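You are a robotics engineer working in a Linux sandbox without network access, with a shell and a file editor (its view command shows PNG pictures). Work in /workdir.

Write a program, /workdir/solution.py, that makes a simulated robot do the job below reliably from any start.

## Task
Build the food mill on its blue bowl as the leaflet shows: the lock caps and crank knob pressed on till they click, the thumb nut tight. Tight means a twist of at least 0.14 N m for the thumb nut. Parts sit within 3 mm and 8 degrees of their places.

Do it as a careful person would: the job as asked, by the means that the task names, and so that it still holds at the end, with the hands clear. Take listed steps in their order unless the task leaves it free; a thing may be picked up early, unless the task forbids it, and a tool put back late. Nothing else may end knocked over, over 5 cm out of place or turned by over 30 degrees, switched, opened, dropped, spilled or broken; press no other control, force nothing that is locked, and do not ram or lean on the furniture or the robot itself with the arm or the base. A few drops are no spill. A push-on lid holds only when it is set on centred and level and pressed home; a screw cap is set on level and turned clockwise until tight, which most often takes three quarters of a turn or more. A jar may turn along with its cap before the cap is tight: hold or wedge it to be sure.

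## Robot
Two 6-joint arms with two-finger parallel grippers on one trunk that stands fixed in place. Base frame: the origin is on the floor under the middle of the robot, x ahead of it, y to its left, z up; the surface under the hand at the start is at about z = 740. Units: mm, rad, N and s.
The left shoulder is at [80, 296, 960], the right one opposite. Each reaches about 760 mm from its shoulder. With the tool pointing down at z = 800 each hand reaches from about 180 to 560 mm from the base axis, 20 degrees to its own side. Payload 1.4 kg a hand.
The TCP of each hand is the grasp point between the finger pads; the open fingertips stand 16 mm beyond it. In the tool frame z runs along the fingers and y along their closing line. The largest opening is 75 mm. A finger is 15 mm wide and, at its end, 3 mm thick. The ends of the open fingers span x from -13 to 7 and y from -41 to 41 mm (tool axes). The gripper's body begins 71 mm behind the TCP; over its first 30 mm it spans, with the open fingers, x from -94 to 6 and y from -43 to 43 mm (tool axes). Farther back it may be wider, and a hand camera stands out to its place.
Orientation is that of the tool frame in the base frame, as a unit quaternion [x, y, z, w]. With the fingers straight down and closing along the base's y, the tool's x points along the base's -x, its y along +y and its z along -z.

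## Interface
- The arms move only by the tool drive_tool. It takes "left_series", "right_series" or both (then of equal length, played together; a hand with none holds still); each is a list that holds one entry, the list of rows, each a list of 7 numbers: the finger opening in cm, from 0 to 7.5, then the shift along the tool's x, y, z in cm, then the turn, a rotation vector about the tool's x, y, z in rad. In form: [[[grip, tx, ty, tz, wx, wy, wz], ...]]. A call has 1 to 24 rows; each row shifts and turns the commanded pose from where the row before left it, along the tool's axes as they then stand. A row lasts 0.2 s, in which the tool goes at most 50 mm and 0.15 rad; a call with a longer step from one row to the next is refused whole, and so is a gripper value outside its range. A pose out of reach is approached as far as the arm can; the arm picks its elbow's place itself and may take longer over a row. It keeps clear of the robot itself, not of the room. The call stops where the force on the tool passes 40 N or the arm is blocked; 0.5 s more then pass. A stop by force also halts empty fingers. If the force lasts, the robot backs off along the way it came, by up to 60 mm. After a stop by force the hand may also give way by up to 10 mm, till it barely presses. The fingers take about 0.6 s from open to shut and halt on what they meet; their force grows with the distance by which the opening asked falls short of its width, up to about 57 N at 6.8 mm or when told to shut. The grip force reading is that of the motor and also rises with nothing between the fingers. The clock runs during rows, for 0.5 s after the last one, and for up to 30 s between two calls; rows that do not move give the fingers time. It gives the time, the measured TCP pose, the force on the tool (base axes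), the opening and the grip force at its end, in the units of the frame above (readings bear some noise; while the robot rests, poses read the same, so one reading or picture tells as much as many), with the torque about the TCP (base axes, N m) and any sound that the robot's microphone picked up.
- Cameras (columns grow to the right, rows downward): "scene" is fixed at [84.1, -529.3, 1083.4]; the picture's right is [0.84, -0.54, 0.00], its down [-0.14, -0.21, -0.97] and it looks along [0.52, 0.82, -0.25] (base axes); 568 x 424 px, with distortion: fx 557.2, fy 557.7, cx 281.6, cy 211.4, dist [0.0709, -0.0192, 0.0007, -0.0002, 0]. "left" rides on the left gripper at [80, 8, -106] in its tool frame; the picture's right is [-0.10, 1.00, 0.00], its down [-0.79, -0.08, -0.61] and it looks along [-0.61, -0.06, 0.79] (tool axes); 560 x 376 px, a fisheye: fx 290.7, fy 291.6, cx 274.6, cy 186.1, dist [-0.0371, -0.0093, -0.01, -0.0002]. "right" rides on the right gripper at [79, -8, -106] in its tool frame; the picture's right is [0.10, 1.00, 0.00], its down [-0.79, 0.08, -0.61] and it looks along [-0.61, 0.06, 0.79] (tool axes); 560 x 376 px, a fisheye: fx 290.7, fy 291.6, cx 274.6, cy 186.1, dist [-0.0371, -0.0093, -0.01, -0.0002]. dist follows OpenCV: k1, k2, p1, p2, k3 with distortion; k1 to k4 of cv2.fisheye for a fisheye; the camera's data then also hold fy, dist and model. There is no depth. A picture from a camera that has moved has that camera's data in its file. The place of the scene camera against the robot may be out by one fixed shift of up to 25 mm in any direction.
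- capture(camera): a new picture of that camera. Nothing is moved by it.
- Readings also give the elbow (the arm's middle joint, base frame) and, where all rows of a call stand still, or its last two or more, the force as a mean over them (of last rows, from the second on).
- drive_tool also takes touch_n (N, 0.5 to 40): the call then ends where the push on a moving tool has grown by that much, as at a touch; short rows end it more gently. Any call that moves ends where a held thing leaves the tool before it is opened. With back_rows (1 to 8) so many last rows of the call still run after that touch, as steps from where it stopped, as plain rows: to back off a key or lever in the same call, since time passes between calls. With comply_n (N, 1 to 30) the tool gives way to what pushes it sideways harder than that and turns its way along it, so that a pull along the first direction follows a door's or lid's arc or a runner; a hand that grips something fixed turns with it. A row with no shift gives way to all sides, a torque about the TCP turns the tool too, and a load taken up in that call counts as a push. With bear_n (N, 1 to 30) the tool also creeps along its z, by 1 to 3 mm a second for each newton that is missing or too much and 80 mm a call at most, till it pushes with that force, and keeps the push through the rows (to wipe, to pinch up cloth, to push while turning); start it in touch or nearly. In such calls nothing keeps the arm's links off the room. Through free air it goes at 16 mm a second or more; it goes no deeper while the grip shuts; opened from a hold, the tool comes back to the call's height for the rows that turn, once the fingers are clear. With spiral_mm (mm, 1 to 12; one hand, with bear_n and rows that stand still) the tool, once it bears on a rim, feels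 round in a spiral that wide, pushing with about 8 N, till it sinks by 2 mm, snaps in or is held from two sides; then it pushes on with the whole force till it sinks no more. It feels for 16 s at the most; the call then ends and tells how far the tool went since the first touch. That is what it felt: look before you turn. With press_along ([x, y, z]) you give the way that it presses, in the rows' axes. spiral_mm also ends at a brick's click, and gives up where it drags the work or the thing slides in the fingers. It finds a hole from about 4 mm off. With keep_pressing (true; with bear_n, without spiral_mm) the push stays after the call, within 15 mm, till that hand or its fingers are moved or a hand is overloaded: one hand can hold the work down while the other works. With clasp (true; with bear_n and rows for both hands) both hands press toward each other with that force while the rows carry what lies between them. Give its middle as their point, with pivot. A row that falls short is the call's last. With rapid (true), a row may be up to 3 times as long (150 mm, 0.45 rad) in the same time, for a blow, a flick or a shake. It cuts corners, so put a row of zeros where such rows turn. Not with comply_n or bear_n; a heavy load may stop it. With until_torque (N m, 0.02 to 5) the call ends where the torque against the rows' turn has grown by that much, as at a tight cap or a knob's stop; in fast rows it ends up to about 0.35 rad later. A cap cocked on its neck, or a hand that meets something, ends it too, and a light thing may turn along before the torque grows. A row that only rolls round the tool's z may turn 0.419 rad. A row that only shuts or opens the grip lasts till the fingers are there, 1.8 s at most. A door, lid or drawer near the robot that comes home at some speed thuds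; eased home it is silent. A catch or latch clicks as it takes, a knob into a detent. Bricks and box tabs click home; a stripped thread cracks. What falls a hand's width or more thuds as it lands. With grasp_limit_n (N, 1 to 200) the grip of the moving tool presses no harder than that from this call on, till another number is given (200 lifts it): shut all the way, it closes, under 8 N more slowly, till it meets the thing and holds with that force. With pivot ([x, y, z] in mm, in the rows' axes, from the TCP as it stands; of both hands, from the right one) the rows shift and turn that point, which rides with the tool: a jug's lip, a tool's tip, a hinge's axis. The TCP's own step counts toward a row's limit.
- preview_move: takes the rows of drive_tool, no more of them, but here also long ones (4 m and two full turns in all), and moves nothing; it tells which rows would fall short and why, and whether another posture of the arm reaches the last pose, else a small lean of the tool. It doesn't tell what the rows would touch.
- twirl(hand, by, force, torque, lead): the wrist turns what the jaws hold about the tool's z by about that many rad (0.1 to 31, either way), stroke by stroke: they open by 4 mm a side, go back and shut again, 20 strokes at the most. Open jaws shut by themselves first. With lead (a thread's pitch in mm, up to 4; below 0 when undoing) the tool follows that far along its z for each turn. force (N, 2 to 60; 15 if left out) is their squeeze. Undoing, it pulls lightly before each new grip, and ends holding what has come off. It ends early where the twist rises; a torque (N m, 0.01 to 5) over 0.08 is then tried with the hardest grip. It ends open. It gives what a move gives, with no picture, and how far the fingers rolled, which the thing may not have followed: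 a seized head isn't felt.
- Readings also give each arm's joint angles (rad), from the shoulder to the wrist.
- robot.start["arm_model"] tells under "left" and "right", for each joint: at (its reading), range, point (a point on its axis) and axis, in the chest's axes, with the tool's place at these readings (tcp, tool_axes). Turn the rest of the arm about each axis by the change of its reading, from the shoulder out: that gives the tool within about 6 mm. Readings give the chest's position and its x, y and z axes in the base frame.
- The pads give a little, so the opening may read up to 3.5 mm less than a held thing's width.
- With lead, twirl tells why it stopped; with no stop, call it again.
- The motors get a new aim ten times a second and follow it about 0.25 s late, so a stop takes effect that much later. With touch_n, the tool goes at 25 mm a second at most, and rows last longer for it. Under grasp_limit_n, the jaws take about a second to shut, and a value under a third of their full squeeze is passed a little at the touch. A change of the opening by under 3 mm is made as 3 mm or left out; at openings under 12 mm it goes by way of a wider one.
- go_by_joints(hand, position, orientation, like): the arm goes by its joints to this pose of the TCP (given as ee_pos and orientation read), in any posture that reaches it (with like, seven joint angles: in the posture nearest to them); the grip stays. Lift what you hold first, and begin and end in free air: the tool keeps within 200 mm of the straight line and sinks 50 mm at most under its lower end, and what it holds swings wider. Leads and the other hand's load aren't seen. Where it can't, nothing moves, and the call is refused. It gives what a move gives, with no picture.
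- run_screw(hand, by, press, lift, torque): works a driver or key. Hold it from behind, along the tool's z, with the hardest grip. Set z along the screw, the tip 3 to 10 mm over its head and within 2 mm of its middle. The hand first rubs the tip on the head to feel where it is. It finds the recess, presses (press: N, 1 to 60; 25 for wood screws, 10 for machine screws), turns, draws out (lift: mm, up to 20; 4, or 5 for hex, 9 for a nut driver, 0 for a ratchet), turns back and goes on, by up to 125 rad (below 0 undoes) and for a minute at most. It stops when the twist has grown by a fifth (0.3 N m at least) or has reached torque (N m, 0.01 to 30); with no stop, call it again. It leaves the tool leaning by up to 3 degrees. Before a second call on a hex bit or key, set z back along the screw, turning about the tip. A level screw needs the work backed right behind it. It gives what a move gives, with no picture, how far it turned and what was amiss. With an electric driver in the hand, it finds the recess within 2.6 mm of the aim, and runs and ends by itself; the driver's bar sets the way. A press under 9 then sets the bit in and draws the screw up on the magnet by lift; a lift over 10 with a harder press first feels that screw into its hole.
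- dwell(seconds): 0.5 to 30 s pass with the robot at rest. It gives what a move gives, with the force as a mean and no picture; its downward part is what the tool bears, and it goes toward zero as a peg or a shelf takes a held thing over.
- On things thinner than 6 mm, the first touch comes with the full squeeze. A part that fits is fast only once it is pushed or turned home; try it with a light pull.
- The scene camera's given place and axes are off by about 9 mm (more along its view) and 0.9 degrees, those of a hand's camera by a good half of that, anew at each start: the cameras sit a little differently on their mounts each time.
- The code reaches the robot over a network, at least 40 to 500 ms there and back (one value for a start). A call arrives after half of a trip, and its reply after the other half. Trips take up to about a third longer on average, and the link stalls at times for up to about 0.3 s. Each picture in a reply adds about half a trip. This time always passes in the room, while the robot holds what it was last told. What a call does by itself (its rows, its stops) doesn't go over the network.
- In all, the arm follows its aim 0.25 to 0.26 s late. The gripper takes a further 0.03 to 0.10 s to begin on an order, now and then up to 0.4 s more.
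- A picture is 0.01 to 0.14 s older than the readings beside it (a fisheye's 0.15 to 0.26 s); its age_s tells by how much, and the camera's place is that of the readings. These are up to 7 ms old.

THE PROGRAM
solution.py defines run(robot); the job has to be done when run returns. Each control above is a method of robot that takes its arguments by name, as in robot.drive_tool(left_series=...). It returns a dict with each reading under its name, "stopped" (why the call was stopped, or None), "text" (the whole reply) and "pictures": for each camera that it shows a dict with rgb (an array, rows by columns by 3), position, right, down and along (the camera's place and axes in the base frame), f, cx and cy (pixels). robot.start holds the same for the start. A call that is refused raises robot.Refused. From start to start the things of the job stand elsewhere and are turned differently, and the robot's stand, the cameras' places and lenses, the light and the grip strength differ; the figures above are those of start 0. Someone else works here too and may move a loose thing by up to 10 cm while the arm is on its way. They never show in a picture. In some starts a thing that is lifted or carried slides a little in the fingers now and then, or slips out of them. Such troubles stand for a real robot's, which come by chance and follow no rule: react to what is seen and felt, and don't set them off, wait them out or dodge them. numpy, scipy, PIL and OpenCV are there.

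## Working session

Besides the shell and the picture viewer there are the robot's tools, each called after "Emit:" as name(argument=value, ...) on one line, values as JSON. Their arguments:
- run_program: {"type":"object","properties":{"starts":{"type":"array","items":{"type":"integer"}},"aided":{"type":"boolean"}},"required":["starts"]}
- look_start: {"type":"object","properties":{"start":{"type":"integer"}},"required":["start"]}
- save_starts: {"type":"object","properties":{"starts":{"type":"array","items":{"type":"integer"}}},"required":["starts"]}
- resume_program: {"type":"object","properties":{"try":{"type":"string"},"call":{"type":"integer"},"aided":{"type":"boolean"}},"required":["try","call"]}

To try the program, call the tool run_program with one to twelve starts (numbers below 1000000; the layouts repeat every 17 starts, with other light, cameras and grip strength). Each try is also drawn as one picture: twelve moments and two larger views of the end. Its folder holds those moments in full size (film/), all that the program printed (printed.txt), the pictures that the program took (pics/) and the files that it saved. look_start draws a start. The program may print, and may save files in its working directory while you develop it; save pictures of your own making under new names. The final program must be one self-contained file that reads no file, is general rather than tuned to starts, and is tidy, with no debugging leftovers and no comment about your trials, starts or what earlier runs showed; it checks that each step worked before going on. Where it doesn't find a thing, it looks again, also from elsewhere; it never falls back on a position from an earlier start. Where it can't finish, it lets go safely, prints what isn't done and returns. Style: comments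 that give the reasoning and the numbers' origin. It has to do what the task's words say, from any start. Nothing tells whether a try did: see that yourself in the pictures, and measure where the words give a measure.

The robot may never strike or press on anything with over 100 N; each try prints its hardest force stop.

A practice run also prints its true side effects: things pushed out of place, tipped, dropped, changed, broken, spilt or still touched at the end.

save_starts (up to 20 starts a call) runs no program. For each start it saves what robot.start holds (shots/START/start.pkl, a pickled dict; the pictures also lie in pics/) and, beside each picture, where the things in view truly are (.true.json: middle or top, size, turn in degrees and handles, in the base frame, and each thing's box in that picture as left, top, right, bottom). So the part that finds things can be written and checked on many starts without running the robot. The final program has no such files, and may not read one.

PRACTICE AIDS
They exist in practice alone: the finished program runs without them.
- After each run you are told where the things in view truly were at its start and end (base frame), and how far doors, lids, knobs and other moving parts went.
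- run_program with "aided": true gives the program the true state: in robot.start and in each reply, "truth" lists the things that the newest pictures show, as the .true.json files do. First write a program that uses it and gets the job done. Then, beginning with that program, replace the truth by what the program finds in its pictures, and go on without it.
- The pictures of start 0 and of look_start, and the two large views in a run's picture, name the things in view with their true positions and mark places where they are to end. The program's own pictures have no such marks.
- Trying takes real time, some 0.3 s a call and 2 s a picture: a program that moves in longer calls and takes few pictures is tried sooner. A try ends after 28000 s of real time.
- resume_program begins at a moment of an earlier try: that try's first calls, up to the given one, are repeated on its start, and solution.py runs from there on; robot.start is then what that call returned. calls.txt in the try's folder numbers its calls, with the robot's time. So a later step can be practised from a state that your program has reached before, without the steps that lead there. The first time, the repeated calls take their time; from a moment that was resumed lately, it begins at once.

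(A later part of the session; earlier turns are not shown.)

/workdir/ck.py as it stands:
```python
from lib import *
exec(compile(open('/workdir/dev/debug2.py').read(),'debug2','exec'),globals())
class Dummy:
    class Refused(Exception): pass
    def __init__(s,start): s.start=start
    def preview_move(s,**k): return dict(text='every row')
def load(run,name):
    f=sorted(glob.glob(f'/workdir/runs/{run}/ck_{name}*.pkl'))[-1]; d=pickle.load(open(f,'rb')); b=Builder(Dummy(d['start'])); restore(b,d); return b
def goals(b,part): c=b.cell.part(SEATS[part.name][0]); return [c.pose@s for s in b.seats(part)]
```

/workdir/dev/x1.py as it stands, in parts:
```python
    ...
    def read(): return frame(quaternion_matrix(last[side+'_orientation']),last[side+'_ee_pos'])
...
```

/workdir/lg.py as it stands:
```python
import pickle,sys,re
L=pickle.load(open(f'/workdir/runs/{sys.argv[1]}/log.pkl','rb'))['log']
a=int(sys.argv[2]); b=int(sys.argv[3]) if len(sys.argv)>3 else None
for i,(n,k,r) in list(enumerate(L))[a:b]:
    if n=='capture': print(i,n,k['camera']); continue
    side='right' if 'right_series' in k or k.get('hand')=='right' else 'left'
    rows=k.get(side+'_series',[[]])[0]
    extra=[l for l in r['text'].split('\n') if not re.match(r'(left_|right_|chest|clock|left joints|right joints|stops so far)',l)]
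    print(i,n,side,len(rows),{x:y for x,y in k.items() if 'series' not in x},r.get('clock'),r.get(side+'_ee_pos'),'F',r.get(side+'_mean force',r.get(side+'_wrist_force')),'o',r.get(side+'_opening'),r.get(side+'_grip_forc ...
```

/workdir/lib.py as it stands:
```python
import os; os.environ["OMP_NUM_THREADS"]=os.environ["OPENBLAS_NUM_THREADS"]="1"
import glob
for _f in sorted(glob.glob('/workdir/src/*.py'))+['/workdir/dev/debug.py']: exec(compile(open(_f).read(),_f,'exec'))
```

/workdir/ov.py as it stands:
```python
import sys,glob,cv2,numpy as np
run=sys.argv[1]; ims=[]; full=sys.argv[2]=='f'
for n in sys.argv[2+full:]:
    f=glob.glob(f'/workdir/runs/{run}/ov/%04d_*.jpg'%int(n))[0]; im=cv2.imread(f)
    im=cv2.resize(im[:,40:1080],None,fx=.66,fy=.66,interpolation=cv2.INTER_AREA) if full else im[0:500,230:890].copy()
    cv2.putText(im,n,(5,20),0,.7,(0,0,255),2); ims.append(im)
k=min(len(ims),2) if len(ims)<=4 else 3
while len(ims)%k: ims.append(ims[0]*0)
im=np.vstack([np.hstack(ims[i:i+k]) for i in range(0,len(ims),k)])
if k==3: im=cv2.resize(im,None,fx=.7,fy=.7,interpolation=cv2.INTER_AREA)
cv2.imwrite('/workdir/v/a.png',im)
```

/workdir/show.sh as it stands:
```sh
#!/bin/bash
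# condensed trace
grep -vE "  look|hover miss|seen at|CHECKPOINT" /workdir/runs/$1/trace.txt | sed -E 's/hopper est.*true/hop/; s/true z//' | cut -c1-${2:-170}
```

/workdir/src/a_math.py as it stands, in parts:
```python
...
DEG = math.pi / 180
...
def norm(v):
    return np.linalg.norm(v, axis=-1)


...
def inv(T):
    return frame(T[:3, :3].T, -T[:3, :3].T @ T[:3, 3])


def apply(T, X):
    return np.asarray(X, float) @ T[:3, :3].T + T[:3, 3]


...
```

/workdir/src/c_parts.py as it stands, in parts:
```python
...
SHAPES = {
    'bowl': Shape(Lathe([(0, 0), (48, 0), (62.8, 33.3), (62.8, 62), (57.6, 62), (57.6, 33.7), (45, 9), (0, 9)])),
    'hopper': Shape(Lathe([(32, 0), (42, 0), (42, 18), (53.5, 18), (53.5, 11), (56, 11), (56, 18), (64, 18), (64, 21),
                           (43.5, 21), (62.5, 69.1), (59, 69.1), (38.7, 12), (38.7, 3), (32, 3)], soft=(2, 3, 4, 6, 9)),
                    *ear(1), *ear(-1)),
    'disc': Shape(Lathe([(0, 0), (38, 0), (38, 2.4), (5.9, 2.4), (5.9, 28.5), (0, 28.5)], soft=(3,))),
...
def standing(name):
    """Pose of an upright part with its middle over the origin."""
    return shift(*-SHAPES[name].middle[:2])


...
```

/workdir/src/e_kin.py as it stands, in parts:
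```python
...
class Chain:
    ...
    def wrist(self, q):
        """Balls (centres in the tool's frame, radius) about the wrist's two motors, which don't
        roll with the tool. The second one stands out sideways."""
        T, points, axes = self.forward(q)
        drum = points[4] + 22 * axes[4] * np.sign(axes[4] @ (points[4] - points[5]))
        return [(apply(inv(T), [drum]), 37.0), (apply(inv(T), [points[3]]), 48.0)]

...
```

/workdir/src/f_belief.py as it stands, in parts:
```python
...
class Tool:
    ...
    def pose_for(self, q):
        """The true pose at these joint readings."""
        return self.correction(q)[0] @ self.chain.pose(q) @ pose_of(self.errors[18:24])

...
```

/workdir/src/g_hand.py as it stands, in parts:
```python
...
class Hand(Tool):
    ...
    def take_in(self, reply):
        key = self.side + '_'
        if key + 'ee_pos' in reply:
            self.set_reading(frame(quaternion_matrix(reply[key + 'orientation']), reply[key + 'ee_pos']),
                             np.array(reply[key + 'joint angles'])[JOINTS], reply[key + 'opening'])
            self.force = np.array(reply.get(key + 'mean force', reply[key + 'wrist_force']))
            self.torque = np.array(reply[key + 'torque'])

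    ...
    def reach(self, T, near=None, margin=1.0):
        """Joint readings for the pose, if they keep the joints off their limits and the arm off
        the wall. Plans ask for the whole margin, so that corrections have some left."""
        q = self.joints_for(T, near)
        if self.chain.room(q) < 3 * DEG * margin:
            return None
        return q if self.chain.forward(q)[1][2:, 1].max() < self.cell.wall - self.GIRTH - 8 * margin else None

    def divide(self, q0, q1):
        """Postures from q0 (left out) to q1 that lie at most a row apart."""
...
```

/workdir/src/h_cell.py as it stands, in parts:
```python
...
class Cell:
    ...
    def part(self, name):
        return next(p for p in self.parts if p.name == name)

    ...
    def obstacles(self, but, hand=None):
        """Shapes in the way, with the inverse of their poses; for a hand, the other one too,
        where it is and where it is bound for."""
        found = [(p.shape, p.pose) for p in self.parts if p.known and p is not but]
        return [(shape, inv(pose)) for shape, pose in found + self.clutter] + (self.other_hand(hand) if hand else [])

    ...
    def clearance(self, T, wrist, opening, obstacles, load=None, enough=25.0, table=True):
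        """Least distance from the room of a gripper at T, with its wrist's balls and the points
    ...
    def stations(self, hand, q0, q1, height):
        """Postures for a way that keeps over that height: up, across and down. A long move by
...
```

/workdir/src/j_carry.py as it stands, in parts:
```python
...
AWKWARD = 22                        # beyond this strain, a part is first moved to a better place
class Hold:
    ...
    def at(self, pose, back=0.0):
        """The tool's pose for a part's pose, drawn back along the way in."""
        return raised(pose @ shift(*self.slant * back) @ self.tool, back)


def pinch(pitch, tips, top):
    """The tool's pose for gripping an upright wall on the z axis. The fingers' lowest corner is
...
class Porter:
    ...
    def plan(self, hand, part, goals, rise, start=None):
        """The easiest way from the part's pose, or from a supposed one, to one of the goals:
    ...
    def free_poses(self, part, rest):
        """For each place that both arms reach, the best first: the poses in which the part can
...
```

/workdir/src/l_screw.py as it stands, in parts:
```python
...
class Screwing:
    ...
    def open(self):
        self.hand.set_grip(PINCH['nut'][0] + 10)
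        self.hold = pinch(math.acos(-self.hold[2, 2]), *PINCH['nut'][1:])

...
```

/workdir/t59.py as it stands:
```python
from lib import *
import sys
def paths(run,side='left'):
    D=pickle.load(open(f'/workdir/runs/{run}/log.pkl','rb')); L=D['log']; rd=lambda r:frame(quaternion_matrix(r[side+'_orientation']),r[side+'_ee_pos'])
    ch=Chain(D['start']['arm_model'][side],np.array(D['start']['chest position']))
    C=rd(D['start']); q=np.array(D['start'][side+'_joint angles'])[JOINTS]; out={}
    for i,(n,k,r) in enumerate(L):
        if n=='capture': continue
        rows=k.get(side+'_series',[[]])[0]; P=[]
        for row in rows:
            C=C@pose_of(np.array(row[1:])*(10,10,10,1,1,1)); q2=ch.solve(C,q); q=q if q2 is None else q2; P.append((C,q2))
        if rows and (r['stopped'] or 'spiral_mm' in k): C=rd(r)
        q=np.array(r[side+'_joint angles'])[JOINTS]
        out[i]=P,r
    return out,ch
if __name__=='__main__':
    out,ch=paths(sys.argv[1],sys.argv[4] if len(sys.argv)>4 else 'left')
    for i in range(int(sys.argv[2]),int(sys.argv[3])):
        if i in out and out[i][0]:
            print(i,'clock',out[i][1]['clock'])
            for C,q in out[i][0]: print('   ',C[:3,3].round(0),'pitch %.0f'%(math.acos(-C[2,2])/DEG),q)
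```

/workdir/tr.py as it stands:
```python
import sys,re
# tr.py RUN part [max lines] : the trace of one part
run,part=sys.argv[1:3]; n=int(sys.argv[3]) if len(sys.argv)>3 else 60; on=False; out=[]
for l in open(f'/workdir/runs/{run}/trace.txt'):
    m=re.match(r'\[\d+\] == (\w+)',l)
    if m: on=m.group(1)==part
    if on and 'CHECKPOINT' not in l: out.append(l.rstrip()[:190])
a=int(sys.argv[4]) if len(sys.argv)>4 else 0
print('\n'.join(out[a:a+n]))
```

```bash
cd /workdir && grep -n "survey" runs/036_start*/trace.txt | cut -c1-100; cat > t62.py <<'E'
from ck import *
b=load('036_start52','9_796'); c=b.cell; print(c.wall,c.front); P=b.porter
crank=c.part('crank'); G=goals(b,crank)
rest=standing('crank')
for poses in itertools.islice(P.free_poses(crank,rest),10):
    poses=[p for p in poses if P.plan(c.left,crank,G,45,p)[0]<AWKWARD]
    if poses:
        _,hold,pose,hand=min(((*P.plan(h,crank,poses,35),h) for h in c.hands),key=lambda p:p[0]); print(_,hand.side)
        if hold is not None: break
T0=hold.at(crank.pose,35); T1=hold.at(pose,30); q0=hand.reach(T0); q1=hand.reach(T1); print(q0,q1,T0[:3,3],T1[:3,3])
load=apply(inv(hold.tool),crank.shape.cloud); obs=c.obstacles(crank,hand)
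for height in (0,820,880,940):
    st=c.stations(hand,q0,q1,height); path=[q for a,bb in zip(st,st[1:]) for q in hand.divide(a,bb)]
    print(height,[(np.int32(hand.pose_for(q)[:3,3]).tolist(),int(c.clearance(hand.pose_for(q),hand.chain.wrist(q),7,obs,load))) for q in path])
E
timeout 300 python t62.py | cut -c1-1200; cat rp.py
```

```text
runs/036_start46/trace.txt:1:[23] survey front 300 wall 495 missing []
runs/036_start47/trace.txt:1:[25] survey front 300 wall 492 missing []
runs/036_start48/trace.txt:1:[25] survey front 265 wall 458 missing []
runs/036_start49/trace.txt:1:[25] survey front 232 wall 422 missing []
runs/036_start50/trace.txt:1:[20] survey front 268 wall 528 missing []
runs/036_start51/trace.txt:1:[24] survey front 262 wall 598 missing []
runs/036_start52/trace.txt:27:[219] survey front 300 wall 492 missing []
runs/036_start53/trace.txt:1:[22] survey front 298 wall 492 missing []
runs/036_start54/trace.txt:1:[24] survey front 372 wall 495 missing []
runs/036_start55/trace.txt:1:[21] survey front 340 wall 532 missing []
runs/036_start56/trace.txt:1:[22] survey front 305 wall 492 missing []
runs/036_start57/trace.txt:1:[21] survey front 300 wall 495 missing []
492.5 300.0
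26.34091883282199 left
[-0.43  0.25  2.32  0.22  1.47 -0.37] [0.7  0.72 1.59 0.46 1.66 0.18] [339.54 427.76 803.19] [413.81  10.15 798.27]
0 [([362, 406, 804], 25), ([383, 380, 805], 25), ([402, 352, 806], 25), ([419, 321, 806], 25), ([430, 294, 807], 25), ([438, 266, 806], 11), ([445, 236, 806], -3), ([448, 205, 806], -7), ([450, 173, 805], -5), ([448, 141, 804], -4), ([444, 108, 803], -11), ([437, 75, 801], -38), ([426, 42, 800], -48), ([413, 10, 798], -55)]
820 [([339, 427, 820], 5), ([362, 405, 822], 25), ([383, 380, 823], 25), ([402, 352, 824], 25), ([419, 321, 825], 25), ([429, 294, 826], 25), ([438, 266, 826], 21), ([444, 236, 826], 4), ([448, 205, 826], -4), ([450, 173, 825], -3), ([448, 141, 825], -2), ([444, 108, 824], -12), ([437, 75, 823], -41), ([426, 42, 821], -48), ([413, 10, 820], -49), ([413, 10, 798], -55)]
880 [([341, 428, 827], 4), ([341, 428, 853], 4), ([339, 427, 880], 5), ([362, 405, 882], 25), ([383, 380, 885], 25), ([401, 352, 887], 25), ([418, 321, 888], 25), ([428, 294, 889], 25), ([437, 266, 889], 25), ([444, 236, 889], 11), ([447, 205, 888], -4), ([449, 173, 888], -4), ([447, 141, 887], -3), ([443, 108, 885], -20), ([436, 75, 884], -46), ([426, 42, 882], -58), ([413, 10, 880], -55), ([415, 8, 852], -54), ([415, 8, 825], -52), ([413, 10, 798], -55)]
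940 [([344, 430, 828], 2), ([347, 431, 855], 1), ([347, 431, 882], 1), ([345, 430, 911], 2), ([339, 427, 940], 5), ([362, 405, 943], 25), ([382, 380, 946], 25), ([401, 352, 948], 25), ([417, 321, 949], 25), ([428, 294, 950], 25), ([437, 265, 951], 25), ([443, 236, 951], 25), ([447, 205, 950], 25), ([448, 173, 949], 25), ([447, 141, 948], 9), ([443, 108, 947], -3), ([436, 75, 945], -15), ([426, 42, 942], -22), ([413, 10, 940], -41), ([417, 7, 910], -54), ([419, 5, 882], -52), ([419, 5, 853], -55), ([417, 7, 825], -53), ([413, 10, 798], -55)]
# offline replay of a logged run through the current sources
from lib import *
exec(compile(open('/workdir/dev/debug2.py').read(),'debug2','exec'),globals())
import lib
class Diverged(Exception): pass
class Player:
    class Refused(Exception): pass
    def __init__(s,run,until=None):
        s.L=pickle.load(open(f'/workdir/runs/{run}/log.pkl','rb')); s.start=s.L['start']; s.i=0; s.p=list(s.L.get('previews',[])); s.until=until
    def preview_move(s,**k): return dict(text=s.p.pop(0) if s.p else 'every row')
    def __getattr__(s,name):
        def f(**k):
            G=s.L['log']
            if name=='capture' and 0<s.i<len(G) and G[s.i][0]!=name and G[s.i-1][0]==name: return G[s.i-1][2]
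            if s.i>=len(s.L['log']) or s.i==s.until or s.L['log'][s.i][0]!=name: raise Diverged((s.i,name))
            s.i+=1; return s.L['log'][s.i-1][2]
        return f
def play(run,until=None,ck=None):
    os.makedirs('/tmp/rp',exist_ok=True); os.chdir('/tmp/rp')
    b=start(Player(run,until),ck)
    try: b.build()
    except Diverged as e: print('ended',e)
    os.chdir('/workdir'); return b
```

```bash
cd /workdir && python - <<'E'
s=open('t62.py').read()
s=s.replace("crank=c.part","L=pickle.load(open('/workdir/runs/036_start52/log.pkl','rb'))['log']\nfor h in c.hands: h.take_in(L[799][2]); h.aim=h.state.q\ncrank=c.part",1)
s+="\nprint([(i,p[:300]) for i,p in enumerate(pickle.load(open('/workdir/runs/036_start52/log.pkl','rb'))['previews']) if 'every row' not in p][-5:])"
open('t62.py','w').write(s)
E
timeout 300 python t62.py | cut -c1-900
```

```text
492.5 300.0
26.34208391968373 left
[-0.43  0.26  2.32  0.22  1.47 -0.37] [0.7  0.72 1.59 0.46 1.66 0.18] [339.54 427.76 803.19] [413.81  10.15 798.27]
0 [([362, 406, 804], 25), ([383, 380, 805], 25), ([402, 352, 806], 25), ([419, 321, 806], 25), ([430, 294, 806], 25), ([438, 266, 806], 11), ([445, 236, 806], -3), ([448, 205, 805], -7), ([450, 173, 805], -5), ([448, 141, 804], -4), ([444, 108, 803], 0), ([437, 75, 801], -2), ([426, 42, 800], 20), ([413, 10, 798], 25)]
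820 [([339, 427, 820], 5), ([362, 405, 822], 25), ([383, 380, 823], 25), ([402, 352, 824], 25), ([418, 321, 825], 25), ([429, 294, 826], 25), ([438, 266, 826], 21), ([444, 236, 826], 4), ([448, 205, 826], -4), ([450, 173, 825], -4), ([448, 141, 825], -2), ([444, 108, 824], -1), ([437, 75, 823], -2), ([426, 42, 821], 19), ([413, 10, 820], 25), ([413, 10, 798], 25)]
880 [([341, 428, 827], 4), ([341, 428, 853], 4), ([339, 427, 880], 5), ([362, 405, 882], 25), ([383, 380, 885], 25), ([401, 352, 887], 25), ([418, 321, 888], 25), ([428, 294, 888], 25), ([437, 266, 889], 25), ([444, 236, 889], 11), ([447, 205, 888], -4), ([449, 173, 888], -4), ([447, 141, 887], -3), ([443, 108, 885], 4), ([436, 75, 884], 2), ([426, 42, 882], 21), ([413, 10, 880], 25), ([415, 8, 852], 25), ([415, 8, 825], 25), ([413, 10, 798], 25)]
940 [([344, 430, 828], 2), ([347, 431, 855], 1), ([347, 431, 882], 1), ([345, 430, 911], 2), ([339, 427, 940], 5), ([362, 405, 943], 25), ([382, 380, 946], 25), ([401, 352, 948], 25), ([417, 321, 949], 25), ([428, 294, 950], 25), ([437, 265, 951], 25), ([443, 236, 951], 25), ([447, 205, 950], 25), ([448, 173, 949], 25), ([447, 141, 948], 25), ([443, 108, 947], 25), ([436, 75, 945], 25), ([426, 42, 942], 25), ([413, 10, 940], 25), ([417, 7, 910], 25), ([419, 5, 882], 25), ([419, 5, 853], 25), ([417, 7, 825], 25), ([413, 10, 798], 25)]
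[]
```

```bash
cd /workdir && cat > t63.py <<'E'
from ck import *
from t59 import paths
for run,ckn,call,part in (('036_start55','7_530',543,'cap'),('036_start53','2_91',91,None)):
    b=load(run,ckn); c=b.cell; hand=c.left
    out,ch=paths(run); P=out[call][0]
    L=pickle.load(open(f'/workdir/runs/{run}/log.pkl','rb'))['log']
    j=call-1
    while L[j][0]=='capture': j-=1
    hand.take_in(L[j][2])
    ld=None
    if part:
        ld=apply(inv(pinch(30*DEG,5,16.5)),SHAPES['cap'].cloud)
    obs=[(p.shape,inv(p.pose)) for p in c.parts if p in b.done]
    qs=[hand.state.q]+[q for C,q in P]
    for a,z in zip(qs,qs[1:]):
        print(np.int32(hand.pose_for(z)[:3,3]),[int(c.clearance(hand.pose_for(a+(z-a)*k),hand.chain.wrist(a+(z-a)*k),hand.state.opening,obs,ld,enough=60)) for k in (.25,.5,.75,1)])
E
timeout 300 python t63.py | cut -c1-900
```

```text
[550   7 826] [39, 47, 56, 60]
[538  14 854] [60, 60, 60, 60]
[543  45 867] [60, 60, 60, 60]
[545  77 878] [60, 60, 60, 60]
[544 108 889] [54, 48, 41, 36]
[540 139 899] [30, 26, 24, 24]
[534 170 908] [26, 28, 29, 27]
[524 199 916] [22, 24, 23, 23]
[513 227 922] [24, 28, 32, 30]
[499 254 928] [27, 27, 28, 29]
[499 254 928] [29, 29, 29, 29]
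[499 254 928] [29, 29, 29, 29]
[524 125 890] [3, 8, 14, 18]
[509 154 899] [20, 22, 23, 23]
[491 180 906] [17, 14, 14, 16]
[469 206 914] [20, 22, 26, 31]
[444 228 921] [37, 44, 46, 51]
[417 249 925] [60, 60, 60, 60]
[389 266 928] [60, 60, 60, 60]
[358 280 929] [60, 60, 60, 60]
[327 290 928] [60, 60, 60, 60]
```

```bash
cd /workdir && python ov.py 036_start53 f 510 512 ; cp v/a.png v/b.png; python - <<'E'
import pickle
L=pickle.load(open('/workdir/runs/036_start53/log.pkl','rb'))['log']
for i in (509,511,534):
    r=L[i][2]
    print(i,L[i][0],[(t['name'],t['centre'],t['yaw'],t['tilt'],t['foot_top_z']) for t in r.get('truth',[]) if t['name'] in('mill bowl','mill hopper','mill bridge','lock cap')])
for i in (513,519,520,527): print(L[i][2]['left_joint angles'])
E
```

```text
509 capture [('mill bowl', [532.0, 157.0, 771.0], -129.0, 0, [740.0, 802.0]), ('mill hopper', [532.0, 157.0, 830.0], -109.0, 0, [784.0, 877.0]), ('mill bridge', [534.0, 156.0, 859.0], 146.0, 0, [854.0, 864.0]), ('lock cap', [326.0, -90.0, 748.0], -162.0, 0, [740.0, 757.0]), ('lock cap', [592.0, 112.0, 887.0], -160.0, 2, [878.0, 895.0])]
511 capture [('mill bowl', [532.0, 157.0, 771.0], -129.0, 0, [740.0, 802.0]), ('mill hopper', [532.0, 157.0, 830.0], -109.0, 0, [784.0, 877.0]), ('mill bridge', [534.0, 156.0, 859.0], 146.0, 0, [854.0, 864.0]), ('lock cap', [326.0, -90.0, 748.0], -162.0, 0, [740.0, 757.0]), ('lock cap', [592.0, 112.0, 887.0], -160.0, 2, [878.0, 895.0])]
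534 capture [('mill bowl', [531.0, 157.0, 771.0], -129.0, 0, [740.0, 802.0]), ('mill hopper', [532.0, 157.0, 830.0], -109.0, 0, [784.0, 877.0]), ('mill bridge', [533.0, 157.0, 859.0], 146.0, 0, [854.0, 864.0]), ('lock cap', [326.0, -90.0, 748.0], -162.0, 0, [740.0, 757.0]), ('lock cap', [571.0, -68.0, 771.0], -166.0, 9, [761.0, 782.0])]
[0.325, 0.733, 0.0, 1.262, 0.478, 1.525, -0.033]
[0.326, 0.744, 0.0, 1.311, 0.41, 1.531, -0.033]
[0.328, 0.745, 0.0, 1.318, 0.393, 1.532, -0.033]
[0.321, 0.752, 0.0, 1.356, 0.393, 1.538, -0.037]
```

View /workdir/v/a.png

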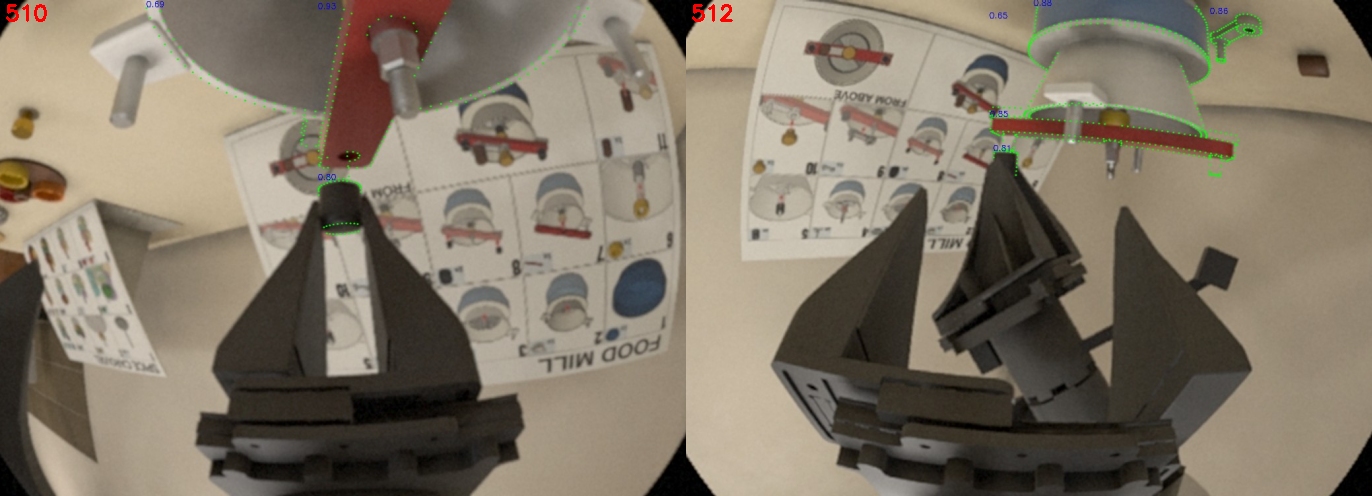

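```bash
cd /workdir && python lg.py 036_start52 776 791 | cut -c1-130; ./show.sh 036_start47 | grep -A6 "== cap" | cut -c1-150; python lg.py 036_start47 556 570 | cut -c1-130; python tr.py 036_start52 cap 100 | tail -16
```

```text
776 capture right
777 drive_tool left 3 {} 959.2 [566.0, 108.7, 895.5] F [2.6, -1.15, 2.56] o 15.6 53.9 
778 drive_tool left 3 {} 960.5 [568.7, 107.8, 894.1] F [1.27, -0.34, 2.42] o 15.6 54.2 
779 drive_tool left 3 {} 961.7 [569.2, 108.0, 888.2] F [1.77, -0.61, 0.62] o 15.6 53.9 
780 drive_tool left 3 {} 963.1 [569.6, 108.1, 886.8] F [0.91, -0.32, 0.82] o 15.6 54.5 
781 drive_tool left 3 {} 964.3 [570.7, 107.9, 883.7] F [0.79, -0.06, 3.7] o 15.6 54.2 
782 drive_tool left 5 {} 966.0 [569.1, 109.9, 881.0] F [-0.9, 0.12, 9.97] o 15.6 53.6 
783 drive_tool left 4 {} 967.4 [567.6, 110.3, 879.3] F [0.67, -0.45, 15.34] o 15.6 54.1 
784 drive_tool left 4 {} 968.8 [566.4, 111.0, 876.7] F [0.17, -0.12, 18.42] o 15.6 53.9 
785 drive_tool left 4 {} 970.2 [565.2, 111.8, 874.4] F [1.1, -1.1, 23.03] o 15.6 53.8 
786 drive_tool left 4 {} 971.6 [563.3, 112.7, 869.3] F [2.15, -1.83, 24.09] o 15.6 53.9 
787 drive_tool left 4 {} 973.0 [562.8, 113.1, 867.3] F [1.76, -1.91, 26.6] o 15.6 53.6 
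788 drive_tool left 4 {} 974.5 [562.8, 113.1, 864.7] F [0.18, -2.23, 30.4] o 15.6 54.3 ['heard: snap']
789 drive_tool left 6 {} 976.3 [569.1, 106.8, 883.3] F [-2.16, 0.59, -0.85] o 15.6 53.7 
790 drive_tool left 1 {} 977.3 [569.0, 106.9, 883.4] F [-1.36, 0.58, -0.45] o 25.8 0.0 
[455] == cap
[459]  pick left pitch 22 cap est [363.4 289.1 748.4] y1 t0.0 z740.2 true [366 293 748] y57 t0 z740
[469]  picked left open 15.7 slid [ 1.3 -0.1 -0.2 -0.2  2.  -0. ]
[492]  lower cap -> 2.0 at [-0.  -0.4 -0.6] F [-0.25  0.16  7.7 ]
[493]   !! ['heard: snap']
[494]  pressed [[0.18, -0.06, 1.16], [-0.25, 0.16, 7.7], [-1.34, 0.81, 13.3], [-3.11, -0.04, 4.0]]
[500]  left cap est [482.4 180.  873.3] y-17 t0.2 z865.1 true [485 184 873] y40 t0 z865 | hop [547 146 830] y-32 t0 z784
[500] == cap
[503]  pick left pitch 30 cap est [384.   68.8 748.2] y-2 t0.0 z740.0 true [386  73 748] y105 t0 z740
[513]  picked left open 15.7 slid [ 0.8 -0.6 -0.6  0.5  0.7 -0. ]
[561]  lower cap -> 2.0 at [0.3 0.4 0.5] F [-1.33  0.12  3.76]
[568]   !! ['heard: snap']
[569]  pressed [[0.68, -1.6, 23.77], [1.83, -1.9, 28.29], [3.62, -2.81, 32.42], [-4.43, 1.6, -2.55]]
[575]  left cap est [607.5 103.9 873.1] y13 t0.3 z864.9 true [609 107 873] y120 t0 z865 | hop [546 145 830] y-32 t0 z784
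556 drive_tool left 3 {} 695.4 [602.5, 107.2, 894.0] F [3.91, -1.5, 0.98] o 15.7 60.1 
557 drive_tool left 3 {} 696.7 [602.5, 107.6, 892.3] F [2.61, -0.38, 0.56] o 15.7 59.8 
558 drive_tool left 3 {} 698.0 [603.1, 107.2, 887.4] F [4.29, -1.35, 1.19] o 15.7 59.8 
559 drive_tool left 3 {} 699.4 [603.2, 107.5, 886.7] F [-1.31, 0.66, 0.62] o 15.7 59.7 
560 drive_tool left 3 {} 700.7 [603.3, 107.3, 885.4] F [-1.33, 0.12, 3.76] o 15.7 60.0 
561 drive_tool left 4 {} 702.3 [602.8, 109.1, 882.2] F [-2.46, 0.24, 9.37] o 15.7 59.8 
562 drive_tool left 4 {} 703.9 [602.0, 109.4, 880.3] F [-0.86, -0.04, 14.6] o 15.7 59.3 
563 drive_tool left 4 {} 705.5 [602.4, 109.6, 878.3] F [-0.61, -1.31, 18.27] o 15.7 60.1 
564 drive_tool left 4 {} 707.0 [600.4, 110.4, 875.4] F [-0.25, -1.37, 22.01] o 15.7 60.1 
565 drive_tool left 4 {} 708.5 [598.1, 111.8, 869.9] F [0.68, -1.6, 23.77] o 15.7 59.2 
566 drive_tool left 4 {} 710.1 [597.3, 112.0, 868.0] F [1.83, -1.9, 28.29] o 15.7 60.2 
567 drive_tool left 4 {} 711.6 [596.7, 112.5, 866.1] F [3.62, -2.81, 32.42] o 15.7 60.4 ['heard: snap']
568 drive_tool left 6 {} 713.5 [603.4, 108.1, 886.6] F [-4.43, 1.6, -2.55] o 15.7 59.8 
569 drive_tool left 1 {} 714.6 [602.9, 108.5, 884.4] F [-0.06, -0.12, -0.95] o 25.9 0.0 
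[760]   look r bow:1.00! bri:0.96 hop:0.77 cap:0.94
[760]   seen at [-73.3   0.5  93.7] tilt 2.2 play 0.22
[766]   hover miss [-0.   0.1  0.7] F [-2.5   0.94 -0.61]
[767]   look l bow:0.00! bri:0.87 hop:0.86 cap:0.67
[769]   look r bow:1.00! bri:0.95 hop:0.79 cap:0.78
[769]   seen at [-73.   0.  96.] tilt 0.8 play -0.15
[773]   hover miss [ 0.4 -0.1 -0.1] F [-1.26  0.46 -0.84]
[775]   look l bow:0.00! bri:0.88 hop:0.83 cap:0.67
[777]   look r bow:1.00! bri:0.94 hop:0.80 cap:0.74
[777]   seen at [-72.5   0.8  94.8] tilt 4.9 play 0.01
[782]  lower cap -> 1.3 at [ 1.5 -1.3 -0.1] F [ 0.79 -0.06  3.7 ]
[789]   !! ['heard: snap']
[790]  pressed [[2.15, -1.83, 24.09], [1.76, -1.91, 26.6], [0.18, -2.23, 30.4], [-2.16, 0.59, -0.85]]
[794]   look l bow:0.00! bri:0.85 hop:0.89 cap:0.77
[796]   look r bow:0.90! bri:0.94 hop:0.79 cap:0.97
[796]  left cap est [571.9 107.9 873.6] y9 t0.2 z865.4 true [575 108 873] y68 t0 z865 | hopper est [512.9 150.8 830.3] y144 t0.1 z784.2 true [516 151 830] y144 t0 z784
```

```bash
cd /workdir && cat > t58.py <<'E'
import pickle,numpy as np,sys,glob,os
# jumps of things that rest on the table before and after
for run in sys.argv[1:]:
    try: L=pickle.load(open(f'/workdir/runs/{run}/log.pkl','rb'))['log']
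    except Exception: continue
    last={}; grips=[i for i,(n,k,r) in enumerate(L) if 'grasp_limit_n' in k]
    for i,(n,k,r) in enumerate(L):
        if n!='capture': continue
        for t in r.get('truth',[]):
            nm=t['name']
            if nm=='lock cap': continue
            if nm in last:
                j,u=last[nm]; d=np.subtract(t['centre'],u['centre']); dy=(t['yaw']-u['yaw']+180)%360-180
                if np.linalg.norm(d)>15 and t['foot_top_z'][0]<741 and u['foot_top_z'][0]<741:
                    print(run,nm,j,'->',i,u['centre'],'yaw',u['yaw'],'d %.0f dir %.0f dyaw %.0f'%(np.linalg.norm(d),np.degrees(np.arctan2(d[1],d[0])),dy),'grip between' if any(j<g<i for g in grips) else '')
            last[nm]=(i,t)
E
timeout 550 python t58.py $(ls runs | grep -E '^0(1[5-9]|2[0-9]|36)')
```

```text
017_start0 mill bowl 8 -> 10 [532.0, 260.0, 771.0] yaw -104.0 d 19 dir 55 dyaw -25 
017_start0 mill bowl 12 -> 14 [548.0, 276.0, 777.0] yaw -131.0 d 22 dir 20 dyaw -29 
017_start0 mill bowl 16 -> 18 [570.0, 280.0, 788.0] yaw -163.0 d 23 dir -49 dyaw -27 
023_start25 mill rotor 13 -> 15 [564.0, -33.0, 790.0] yaw -40.0 d 77 dir -117 dyaw 7 
028_start37 mill rotor 163 -> 165 [639.0, -33.0, 790.0] yaw -86.0 d 223 dir 134 dyaw 6 
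028_start39 leaflet 83 -> 83 [809.0, 142.0, 873.0] yaw -91.0 d 689 dir -91 dyaw 0 
028_start39 leaflet 83 -> 84 [798.0, -547.0, 873.0] yaw -91.0 d 689 dir 89 dyaw 0 
028_start39 leaflet 84 -> 84 [809.0, 142.0, 873.0] yaw -91.0 d 689 dir -91 dyaw 0 
028_start39 leaflet 84 -> 86 [798.0, -547.0, 873.0] yaw -91.0 d 689 dir 89 dyaw 0 
028_start39 leaflet 86 -> 86 [809.0, 142.0, 873.0] yaw -91.0 d 689 dir -91 dyaw 0 
028_start39 leaflet 86 -> 88 [798.0, -547.0, 873.0] yaw -91.0 d 689 dir 89 dyaw 0 
028_start39 leaflet 88 -> 88 [809.0, 142.0, 873.0] yaw -91.0 d 689 dir -91 dyaw 0 
028_start39 leaflet 88 -> 98 [798.0, -547.0, 873.0] yaw -91.0 d 689 dir 89 dyaw 0 grip between
028_start39 leaflet 98 -> 98 [809.0, 142.0, 873.0] yaw -91.0 d 689 dir -91 dyaw 0 
028_start39 leaflet 98 -> 99 [798.0, -547.0, 873.0] yaw -91.0 d 689 dir 89 dyaw 0 
028_start39 leaflet 99 -> 99 [809.0, 142.0, 873.0] yaw -91.0 d 689 dir -91 dyaw 0 
028_start39 leaflet 99 -> 101 [798.0, -547.0, 873.0] yaw -91.0 d 689 dir 89 dyaw 0 
028_start39 spring collar 350 -> 352 [324.0, 353.0, 745.0] yaw 41.0 d 60 dir -5 dyaw -5 
028_start40 mill bowl 905 -> 913 [534.0, 149.0, 771.0] yaw -98.0 d 18 dir -14 dyaw 0 
028_start40 mill bowl 913 -> 924 [546.0, 146.0, 784.0] yaw -98.0 d 17 dir 165 dyaw 0 
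028_start41 leaflet 68 -> 68 [738.0, 213.0, 873.0] yaw -91.0 d 690 dir -91 dyaw 0 
028_start41 leaflet 68 -> 69 [728.0, -477.0, 873.0] yaw -91.0 d 690 dir 89 dyaw 0 
028_start41 leaflet 69 -> 69 [738.0, 213.0, 873.0] yaw -91.0 d 690 dir -91 dyaw 0 
028_start41 leaflet 69 -> 87 [728.0, -477.0, 873.0] yaw -91.0 d 690 dir 89 dyaw 0 grip between
028_start41 leaflet 87 -> 87 [738.0, 213.0, 873.0] yaw -91.0 d 690 dir -91 dyaw 0 
028_start41 leaflet 87 -> 89 [728.0, -477.0, 873.0] yaw -91.0 d 690 dir 89 dyaw 0 
028_start41 leaflet 128 -> 128 [738.0, 213.0, 873.0] yaw -91.0 d 690 dir -91 dyaw 0 
028_start41 leaflet 128 -> 129 [728.0, -477.0, 873.0] yaw -91.0 d 690 dir 89 dyaw 0 
028_start41 leaflet 129 -> 129 [738.0, 213.0, 873.0] yaw -91.0 d 690 dir -91 dyaw 0 
028_start41 leaflet 129 -> 131 [728.0, -477.0, 873.0] yaw -91.0 d 690 dir 89 dyaw 0 
028_start41 leaflet 173 -> 173 [738.0, 213.0, 873.0] yaw -91.0 d 690 dir -91 dyaw 0 
028_start41 leaflet 173 -> 175 [728.0, -477.0, 873.0] yaw -91.0 d 690 dir 89 dyaw 0 
028_start41 leaflet 202 -> 202 [738.0, 213.0, 873.0] yaw -91.0 d 690 dir -91 dyaw 0 
028_start41 leaflet 202 -> 203 [728.0, -477.0, 873.0] yaw -91.0 d 690 dir 89 dyaw 0 
028_start41 leaflet 203 -> 203 [738.0, 213.0, 873.0] yaw -91.0 d 690 dir -91 dyaw 0 
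028_start41 leaflet 203 -> 205 [728.0, -477.0, 873.0] yaw -91.0 d 690 dir 89 dyaw 0 
028_start41 leaflet 205 -> 205 [738.0, 213.0, 873.0] yaw -91.0 d 690 dir -91 dyaw 0 
028_start41 leaflet 205 -> 210 [728.0, -477.0, 873.0] yaw -91.0 d 690 dir 89 dyaw 0 grip between
028_start41 leaflet 210 -> 210 [738.0, 213.0, 873.0] yaw -91.0 d 690 dir -91 dyaw 0 
028_start41 leaflet 210 -> 212 [728.0, -477.0, 873.0] yaw -91.0 d 690 dir 89 dyaw 0 
028_start41 leaflet 316 -> 319 [738.0, 213.0, 873.0] yaw -91.0 d 690 dir -91 dyaw 0 
028_start41 leaflet 322 -> 322 [728.0, -477.0, 873.0] yaw -91.0 d 690 dir 89 dyaw 0 
028_start41 leaflet 322 -> 323 [738.0, 213.0, 873.0] yaw -91.0 d 690 dir -91 dyaw 0 
028_start41 leaflet 323 -> 323 [728.0, -477.0, 873.0] yaw -91.0 d 690 dir 89 dyaw 0 
028_start41 leaflet 323 -> 325 [738.0, 213.0, 873.0] yaw -91.0 d 690 dir -91 dyaw 0 
028_start41 leaflet 325 -> 325 [728.0, -477.0, 873.0] yaw -91.0 d 690 dir 89 dyaw 0 
028_start41 leaflet 325 -> 330 [738.0, 213.0, 873.0] yaw -91.0 d 690 dir -91 dyaw 0 grip between
028_start41 leaflet 330 -> 330 [728.0, -477.0, 873.0] yaw -91.0 d 690 dir 89 dyaw 0 
028_start41 leaflet 408 -> 408 [738.0, 213.0, 873.0] yaw -91.0 d 690 dir -91 dyaw 0 
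028_start41 leaflet 408 -> 410 [728.0, -477.0, 873.0] yaw -91.0 d 690 dir 89 dyaw 0 
028_start41 leaflet 410 -> 410 [738.0, 213.0, 873.0] yaw -91.0 d 690 dir -91 dyaw 0 
028_start41 leaflet 410 -> 412 [728.0, -477.0, 873.0] yaw -91.0 d 690 dir 89 dyaw 0 
028_start41 leaflet 412 -> 412 [738.0, 213.0, 873.0] yaw -91.0 d 690 dir -91 dyaw 0 
028_start41 leaflet 412 -> 422 [728.0, -477.0, 873.0] yaw -91.0 d 690 dir 89 dyaw 0 grip between
028_start41 leaflet 422 -> 422 [738.0, 213.0, 873.0] yaw -91.0 d 690 dir -91 dyaw 0 
028_start41 leaflet 422 -> 424 [728.0, -477.0, 873.0] yaw -91.0 d 690 dir 89 dyaw 0 
028_start41 leaflet 492 -> 492 [738.0, 213.0, 873.0] yaw -91.0 d 690 dir -91 dyaw 0 
028_start41 leaflet 492 -> 494 [728.0, -477.0, 873.0] yaw -91.0 d 690 dir 89 dyaw 0 
028_start41 leaflet 616 -> 619 [738.0, 213.0, 873.0] yaw -91.0 d 690 dir -91 dyaw 0 
028_start41 leaflet 656 -> 671 [728.0, -477.0, 873.0] yaw -91.0 d 690 dir 89 dyaw 0 grip between
028_start41 leaflet 720 -> 720 [738.0, 213.0, 873.0] yaw -91.0 d 690 dir -91 dyaw 0 
028_start41 leaflet 720 -> 722 [728.0, -477.0, 873.0] yaw -91.0 d 690 dir 89 dyaw 0 
028_start41 leaflet 722 -> 722 [738.0, 213.0, 873.0] yaw -91.0 d 690 dir -91 dyaw 0 
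028_start41 leaflet 722 -> 724 [728.0, -477.0, 873.0] yaw -91.0 d 690 dir 89 dyaw 0 
028_start41 leaflet 724 -> 724 [738.0, 213.0, 873.0] yaw -91.0 d 690 dir -91 dyaw 0 
028_start41 leaflet 724 -> 730 [728.0, -477.0, 873.0] yaw -91.0 d 690 dir 89 dyaw 0 grip between
028_start41 leaflet 730 -> 730 [738.0, 213.0, 873.0] yaw -91.0 d 690 dir -91 dyaw 0 
028_start41 leaflet 730 -> 732 [728.0, -477.0, 873.0] yaw -91.0 d 690 dir 89 dyaw 0 
028_start41 leaflet 732 -> 732 [738.0, 213.0, 873.0] yaw -91.0 d 690 dir -91 dyaw 0 
028_start41 leaflet 732 -> 734 [728.0, -477.0, 873.0] yaw -91.0 d 690 dir 89 dyaw 0 
028_start41 leaflet 841 -> 841 [738.0, 213.0, 873.0] yaw -91.0 d 690 dir -91 dyaw 0 
028_start41 leaflet 841 -> 865 [728.0, -477.0, 873.0] yaw -91.0 d 690 dir 89 dyaw 0 grip between
028_start41 leaflet 865 -> 865 [738.0, 213.0, 873.0] yaw -91.0 d 690 dir -91 dyaw 0 
028_start41 leaflet 865 -> 889 [728.0, -477.0, 873.0] yaw -91.0 d 690 dir 89 dyaw 0 grip between
028_start41 leaflet 889 -> 889 [738.0, 213.0, 873.0] yaw -91.0 d 690 dir -91 dyaw 0 
028_start41 leaflet 889 -> 914 [728.0, -477.0, 873.0] yaw -91.0 d 690 dir 89 dyaw 0 grip between
028_start41 leaflet 914 -> 914 [738.0, 213.0, 873.0] yaw -91.0 d 690 dir -91 dyaw 0 
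028_start41 leaflet 914 -> 915 [728.0, -477.0, 873.0] yaw -91.0 d 690 dir 89 dyaw 0 
028_start41 leaflet 915 -> 915 [738.0, 213.0, 873.0] yaw -91.0 d 690 dir -91 dyaw 0 
028_start41 leaflet 915 -> 940 [728.0, -477.0, 873.0] yaw -91.0 d 690 dir 89 dyaw 0 grip between
028_start41 leaflet 940 -> 940 [738.0, 213.0, 873.0] yaw -91.0 d 690 dir -91 dyaw 0 
028_start41 leaflet 940 -> 941 [728.0, -477.0, 873.0] yaw -91.0 d 690 dir 89 dyaw 0 
028_start41 leaflet 941 -> 941 [738.0, 213.0, 873.0] yaw -91.0 d 690 dir -91 dyaw 0 
028_start41 leaflet 941 -> 966 [728.0, -477.0, 873.0] yaw -91.0 d 690 dir 89 dyaw 0 grip between
028_start41 leaflet 966 -> 966 [738.0, 213.0, 873.0] yaw -91.0 d 690 dir -91 dyaw 0 
028_start41 leaflet 966 -> 967 [728.0, -477.0, 873.0] yaw -91.0 d 690 dir 89 dyaw 0 
028_start41 leaflet 967 -> 967 [738.0, 213.0, 873.0] yaw -91.0 d 690 dir -91 dyaw 0 
028_start41 leaflet 967 -> 993 [728.0, -477.0, 873.0] yaw -91.0 d 690 dir 89 dyaw 0 grip between
028_start41 leaflet 993 -> 993 [738.0, 213.0, 873.0] yaw -91.0 d 690 dir -91 dyaw 0 
028_start41 leaflet 993 -> 994 [728.0, -477.0, 873.0] yaw -91.0 d 690 dir 89 dyaw 0 
028_start41 leaflet 994 -> 994 [738.0, 213.0, 873.0] yaw -91.0 d 690 dir -91 dyaw 0 
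028_start41 leaflet 994 -> 1016 [728.0, -477.0, 873.0] yaw -91.0 d 690 dir 89 dyaw 0 grip between
028_start41 leaflet 1016 -> 1016 [738.0, 213.0, 873.0] yaw -91.0 d 690 dir -91 dyaw 0 
028_start41 leaflet 1016 -> 1031 [728.0, -477.0, 873.0] yaw -91.0 d 690 dir 89 dyaw 0 grip between
028_start41 leaflet 1031 -> 1031 [738.0, 213.0, 873.0] yaw -91.0 d 690 dir -91 dyaw 0 
028_start41 leaflet 1031 -> 1046 [728.0, -477.0, 873.0] yaw -91.0 d 690 dir 89 dyaw 0 grip between
028_start41 leaflet 1046 -> 1046 [738.0, 213.0, 873.0] yaw -91.0 d 690 dir -91 dyaw 0 
028_start41 leaflet 1046 -> 1047 [728.0, -477.0, 873.0] yaw -91.0 d 690 dir 89 dyaw 0 
028_start41 leaflet 1047 -> 1047 [738.0, 213.0, 873.0] yaw -91.0 d 690 dir -91 dyaw 0 
028_start41 leaflet 1047 -> 1062 [728.0, -477.0, 873.0] yaw -91.0 d 690 dir 89 dyaw 0 grip between
028_start41 leaflet 1062 -> 1062 [738.0, 213.0, 873.0] yaw -91.0 d 690 dir -91 dyaw 0 
028_start41 leaflet 1062 -> 1077 [728.0, -477.0, 873.0] yaw -91.0 d 690 dir 89 dyaw 0 grip between
028_start41 leaflet 1077 -> 1077 [738.0, 213.0, 873.0] yaw -91.0 d 690 dir -91 dyaw 0 
028_start41 leaflet 1077 -> 1078 [728.0, -477.0, 873.0] yaw -91.0 d 690 dir 89 dyaw 0 
028_start41 leaflet 1078 -> 1078 [738.0, 213.0, 873.0] yaw -91.0 d 690 dir -91 dyaw 0 
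028_start41 leaflet 1078 -> 1095 [728.0, -477.0, 873.0] yaw -91.0 d 690 dir 89 dyaw 0 grip between
028_start41 leaflet 1095 -> 1095 [738.0, 213.0, 873.0] yaw -91.0 d 690 dir -91 dyaw 0 
028_start41 leaflet 1112 -> 1112 [728.0, -477.0, 873.0] yaw -91.0 d 690 dir 89 dyaw 0 
028_start41 leaflet 1112 -> 1114 [738.0, 213.0, 873.0] yaw -91.0 d 690 dir -91 dyaw 0 
028_start41 leaflet 1117 -> 1117 [728.0, -477.0, 873.0] yaw -91.0 d 690 dir 89 dyaw 0 
028_start41 leaflet 1117 -> 1119 [738.0, 213.0, 873.0] yaw -91.0 d 690 dir -91 dyaw 0 
028_start41 leaflet 1119 -> 1119 [728.0, -477.0, 873.0] yaw -91.0 d 690 dir 89 dyaw 0 
028_start41 leaflet 1119 -> 1120 [738.0, 213.0, 873.0] yaw -91.0 d 690 dir -91 dyaw 0 
028_start41 leaflet 1120 -> 1120 [728.0, -477.0, 873.0] yaw -91.0 d 690 dir 89 dyaw 0 
028_start41 leaflet 1120 -> 1130 [738.0, 213.0, 873.0] yaw -91.0 d 690 dir -91 dyaw 0 grip between
028_start41 leaflet 1130 -> 1130 [728.0, -477.0, 873.0] yaw -91.0 d 690 dir 89 dyaw 0 
028_start41 leaflet 1455 -> 1455 [738.0, 213.0, 873.0] yaw -91.0 d 690 dir -91 dyaw 0 
028_start41 leaflet 1455 -> 1457 [728.0, -477.0, 873.0] yaw -91.0 d 690 dir 89 dyaw 0 
028_start41 leaflet 1760 -> 1760 [738.0, 213.0, 873.0] yaw -91.0 d 690 dir -91 dyaw 0 
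028_start41 leaflet 1760 -> 1761 [728.0, -477.0, 873.0] yaw -91.0 d 690 dir 89 dyaw 0 
028_start41 leaflet 1761 -> 1761 [738.0, 213.0, 873.0] yaw -91.0 d 690 dir -91 dyaw 0 
028_start41 leaflet 1761 -> 1763 [728.0, -477.0, 873.0] yaw -91.0 d 690 dir 89 dyaw 0 
029_start41 leaflet 4 -> 4 [728.0, -477.0, 873.0] yaw -91.0 d 690 dir 89 dyaw 0 
029_start41 leaflet 4 -> 6 [738.0, 213.0, 873.0] yaw -91.0 d 690 dir -91 dyaw 0 
029_start41 leaflet 6 -> 6 [728.0, -477.0, 873.0] yaw -91.0 d 690 dir 89 dyaw 0 
029_start41 leaflet 6 -> 11 [738.0, 213.0, 873.0] yaw -91.0 d 690 dir -91 dyaw 0 grip between
029_start41 leaflet 11 -> 11 [728.0, -477.0, 873.0] yaw -91.0 d 690 dir 89 dyaw 0 
036_start46 mill bowl 22 -> 25 [560.0, 146.0, 771.0] yaw -91.0 d 55 dir -91 dyaw 1 
036_start47 leaflet 96 -> 96 [809.0, 142.0, 873.0] yaw -91.0 d 690 dir -91 dyaw 0 
036_start47 leaflet 96 -> 97 [798.0, -548.0, 873.0] yaw -91.0 d 690 dir 89 dyaw 0 
036_start47 leaflet 97 -> 97 [809.0, 142.0, 873.0] yaw -91.0 d 690 dir -91 dyaw 0 
036_start47 leaflet 97 -> 100 [798.0, -548.0, 873.0] yaw -91.0 d 690 dir 89 dyaw 0 
036_start47 leaflet 100 -> 100 [809.0, 142.0, 873.0] yaw -91.0 d 690 dir -91 dyaw 0 
036_start47 leaflet 100 -> 101 [798.0, -548.0, 873.0] yaw -91.0 d 690 dir 89 dyaw 0 
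036_start47 leaflet 101 -> 101 [809.0, 142.0, 873.0] yaw -91.0 d 690 dir -91 dyaw 0 
036_start47 leaflet 101 -> 103 [798.0, -548.0, 873.0] yaw -91.0 d 690 dir 89 dyaw 0 
036_start47 leaflet 103 -> 103 [809.0, 142.0, 873.0] yaw -91.0 d 690 dir -91 dyaw 0 
036_start47 leaflet 103 -> 104 [798.0, -548.0, 873.0] yaw -91.0 d 690 dir 89 dyaw 0 
036_start47 leaflet 104 -> 104 [809.0, 142.0, 873.0] yaw -91.0 d 690 dir -91 dyaw 0 
036_start47 leaflet 104 -> 113 [798.0, -548.0, 873.0] yaw -91.0 d 690 dir 89 dyaw 0 grip between
036_start47 leaflet 113 -> 113 [809.0, 142.0, 873.0] yaw -91.0 d 690 dir -91 dyaw 0 
036_start47 leaflet 113 -> 114 [798.0, -548.0, 873.0] yaw -91.0 d 690 dir 89 dyaw 0 
036_start47 leaflet 114 -> 114 [809.0, 142.0, 873.0] yaw -91.0 d 690 dir -91 dyaw 0 
036_start47 leaflet 114 -> 116 [798.0, -548.0, 873.0] yaw -91.0 d 690 dir 89 dyaw 0 
036_start48 leaflet 76 -> 76 [774.0, 107.0, 873.0] yaw -91.0 d 690 dir -91 dyaw 0 
036_start48 leaflet 76 -> 77 [763.0, -583.0, 873.0] yaw -91.0 d 690 dir 89 dyaw 0 
036_start48 leaflet 77 -> 77 [774.0, 107.0, 873.0] yaw -91.0 d 690 dir -91 dyaw 0 
036_start48 leaflet 77 -> 78 [763.0, -583.0, 873.0] yaw -91.0 d 690 dir 89 dyaw 0 
036_start48 leaflet 78 -> 78 [774.0, 107.0, 873.0] yaw -91.0 d 690 dir -91 dyaw 0 
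036_start48 leaflet 78 -> 81 [763.0, -583.0, 873.0] yaw -91.0 d 690 dir 89 dyaw 0 
036_start48 leaflet 81 -> 81 [774.0, 107.0, 873.0] yaw -91.0 d 690 dir -91 dyaw 0 
036_start48 leaflet 81 -> 82 [763.0, -583.0, 873.0] yaw -91.0 d 690 dir 89 dyaw 0 
036_start48 leaflet 82 -> 82 [774.0, 107.0, 873.0] yaw -91.0 d 690 dir -91 dyaw 0 
036_start48 leaflet 82 -> 84 [763.0, -583.0, 873.0] yaw -91.0 d 690 dir 89 dyaw 0 
036_start48 leaflet 84 -> 84 [774.0, 107.0, 873.0] yaw -91.0 d 690 dir -91 dyaw 0 
036_start48 leaflet 84 -> 92 [763.0, -583.0, 873.0] yaw -91.0 d 690 dir 89 dyaw 0 grip between
036_start48 leaflet 92 -> 92 [774.0, 107.0, 873.0] yaw -91.0 d 690 dir -91 dyaw 0 
036_start48 leaflet 92 -> 93 [763.0, -583.0, 873.0] yaw -91.0 d 690 dir 89 dyaw 0 
036_start48 leaflet 93 -> 93 [774.0, 107.0, 873.0] yaw -91.0 d 690 dir -91 dyaw 0 
036_start48 leaflet 93 -> 124 [763.0, -583.0, 873.0] yaw -91.0 d 690 dir 89 dyaw 0 grip between
036_start49 mill bridge 376 -> 379 [485.0, -134.0, 745.0] yaw -35.0 d 72 dir -37 dyaw 0 
036_start50 mill bowl 1020 -> 1056 [517.0, 191.0, 771.0] yaw -113.0 d 20 dir 60 dyaw -7 grip between
036_start52 sieve disc 294 -> 296 [661.0, -114.0, 754.0] yaw 120.0 d 83 dir -141 dyaw -1 
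036_start53 mill bowl 90 -> 93 [560.0, 146.0, 771.0] yaw -91.0 d 30 dir 159 dyaw -38 
036_start53 mill bowl 585 -> 606 [531.0, 157.0, 771.0] yaw -129.0 d 18 dir 142 dyaw -1 
036_start55 mill bowl 542 -> 544 [561.0, 208.0, 771.0] yaw -68.0 d 29 dir 128 dyaw -36 
036_start57 mill bowl 1234 -> 1269 [540.0, 150.0, 771.0] yaw -102.0 d 25 dir 58 dyaw -10 grip between
```

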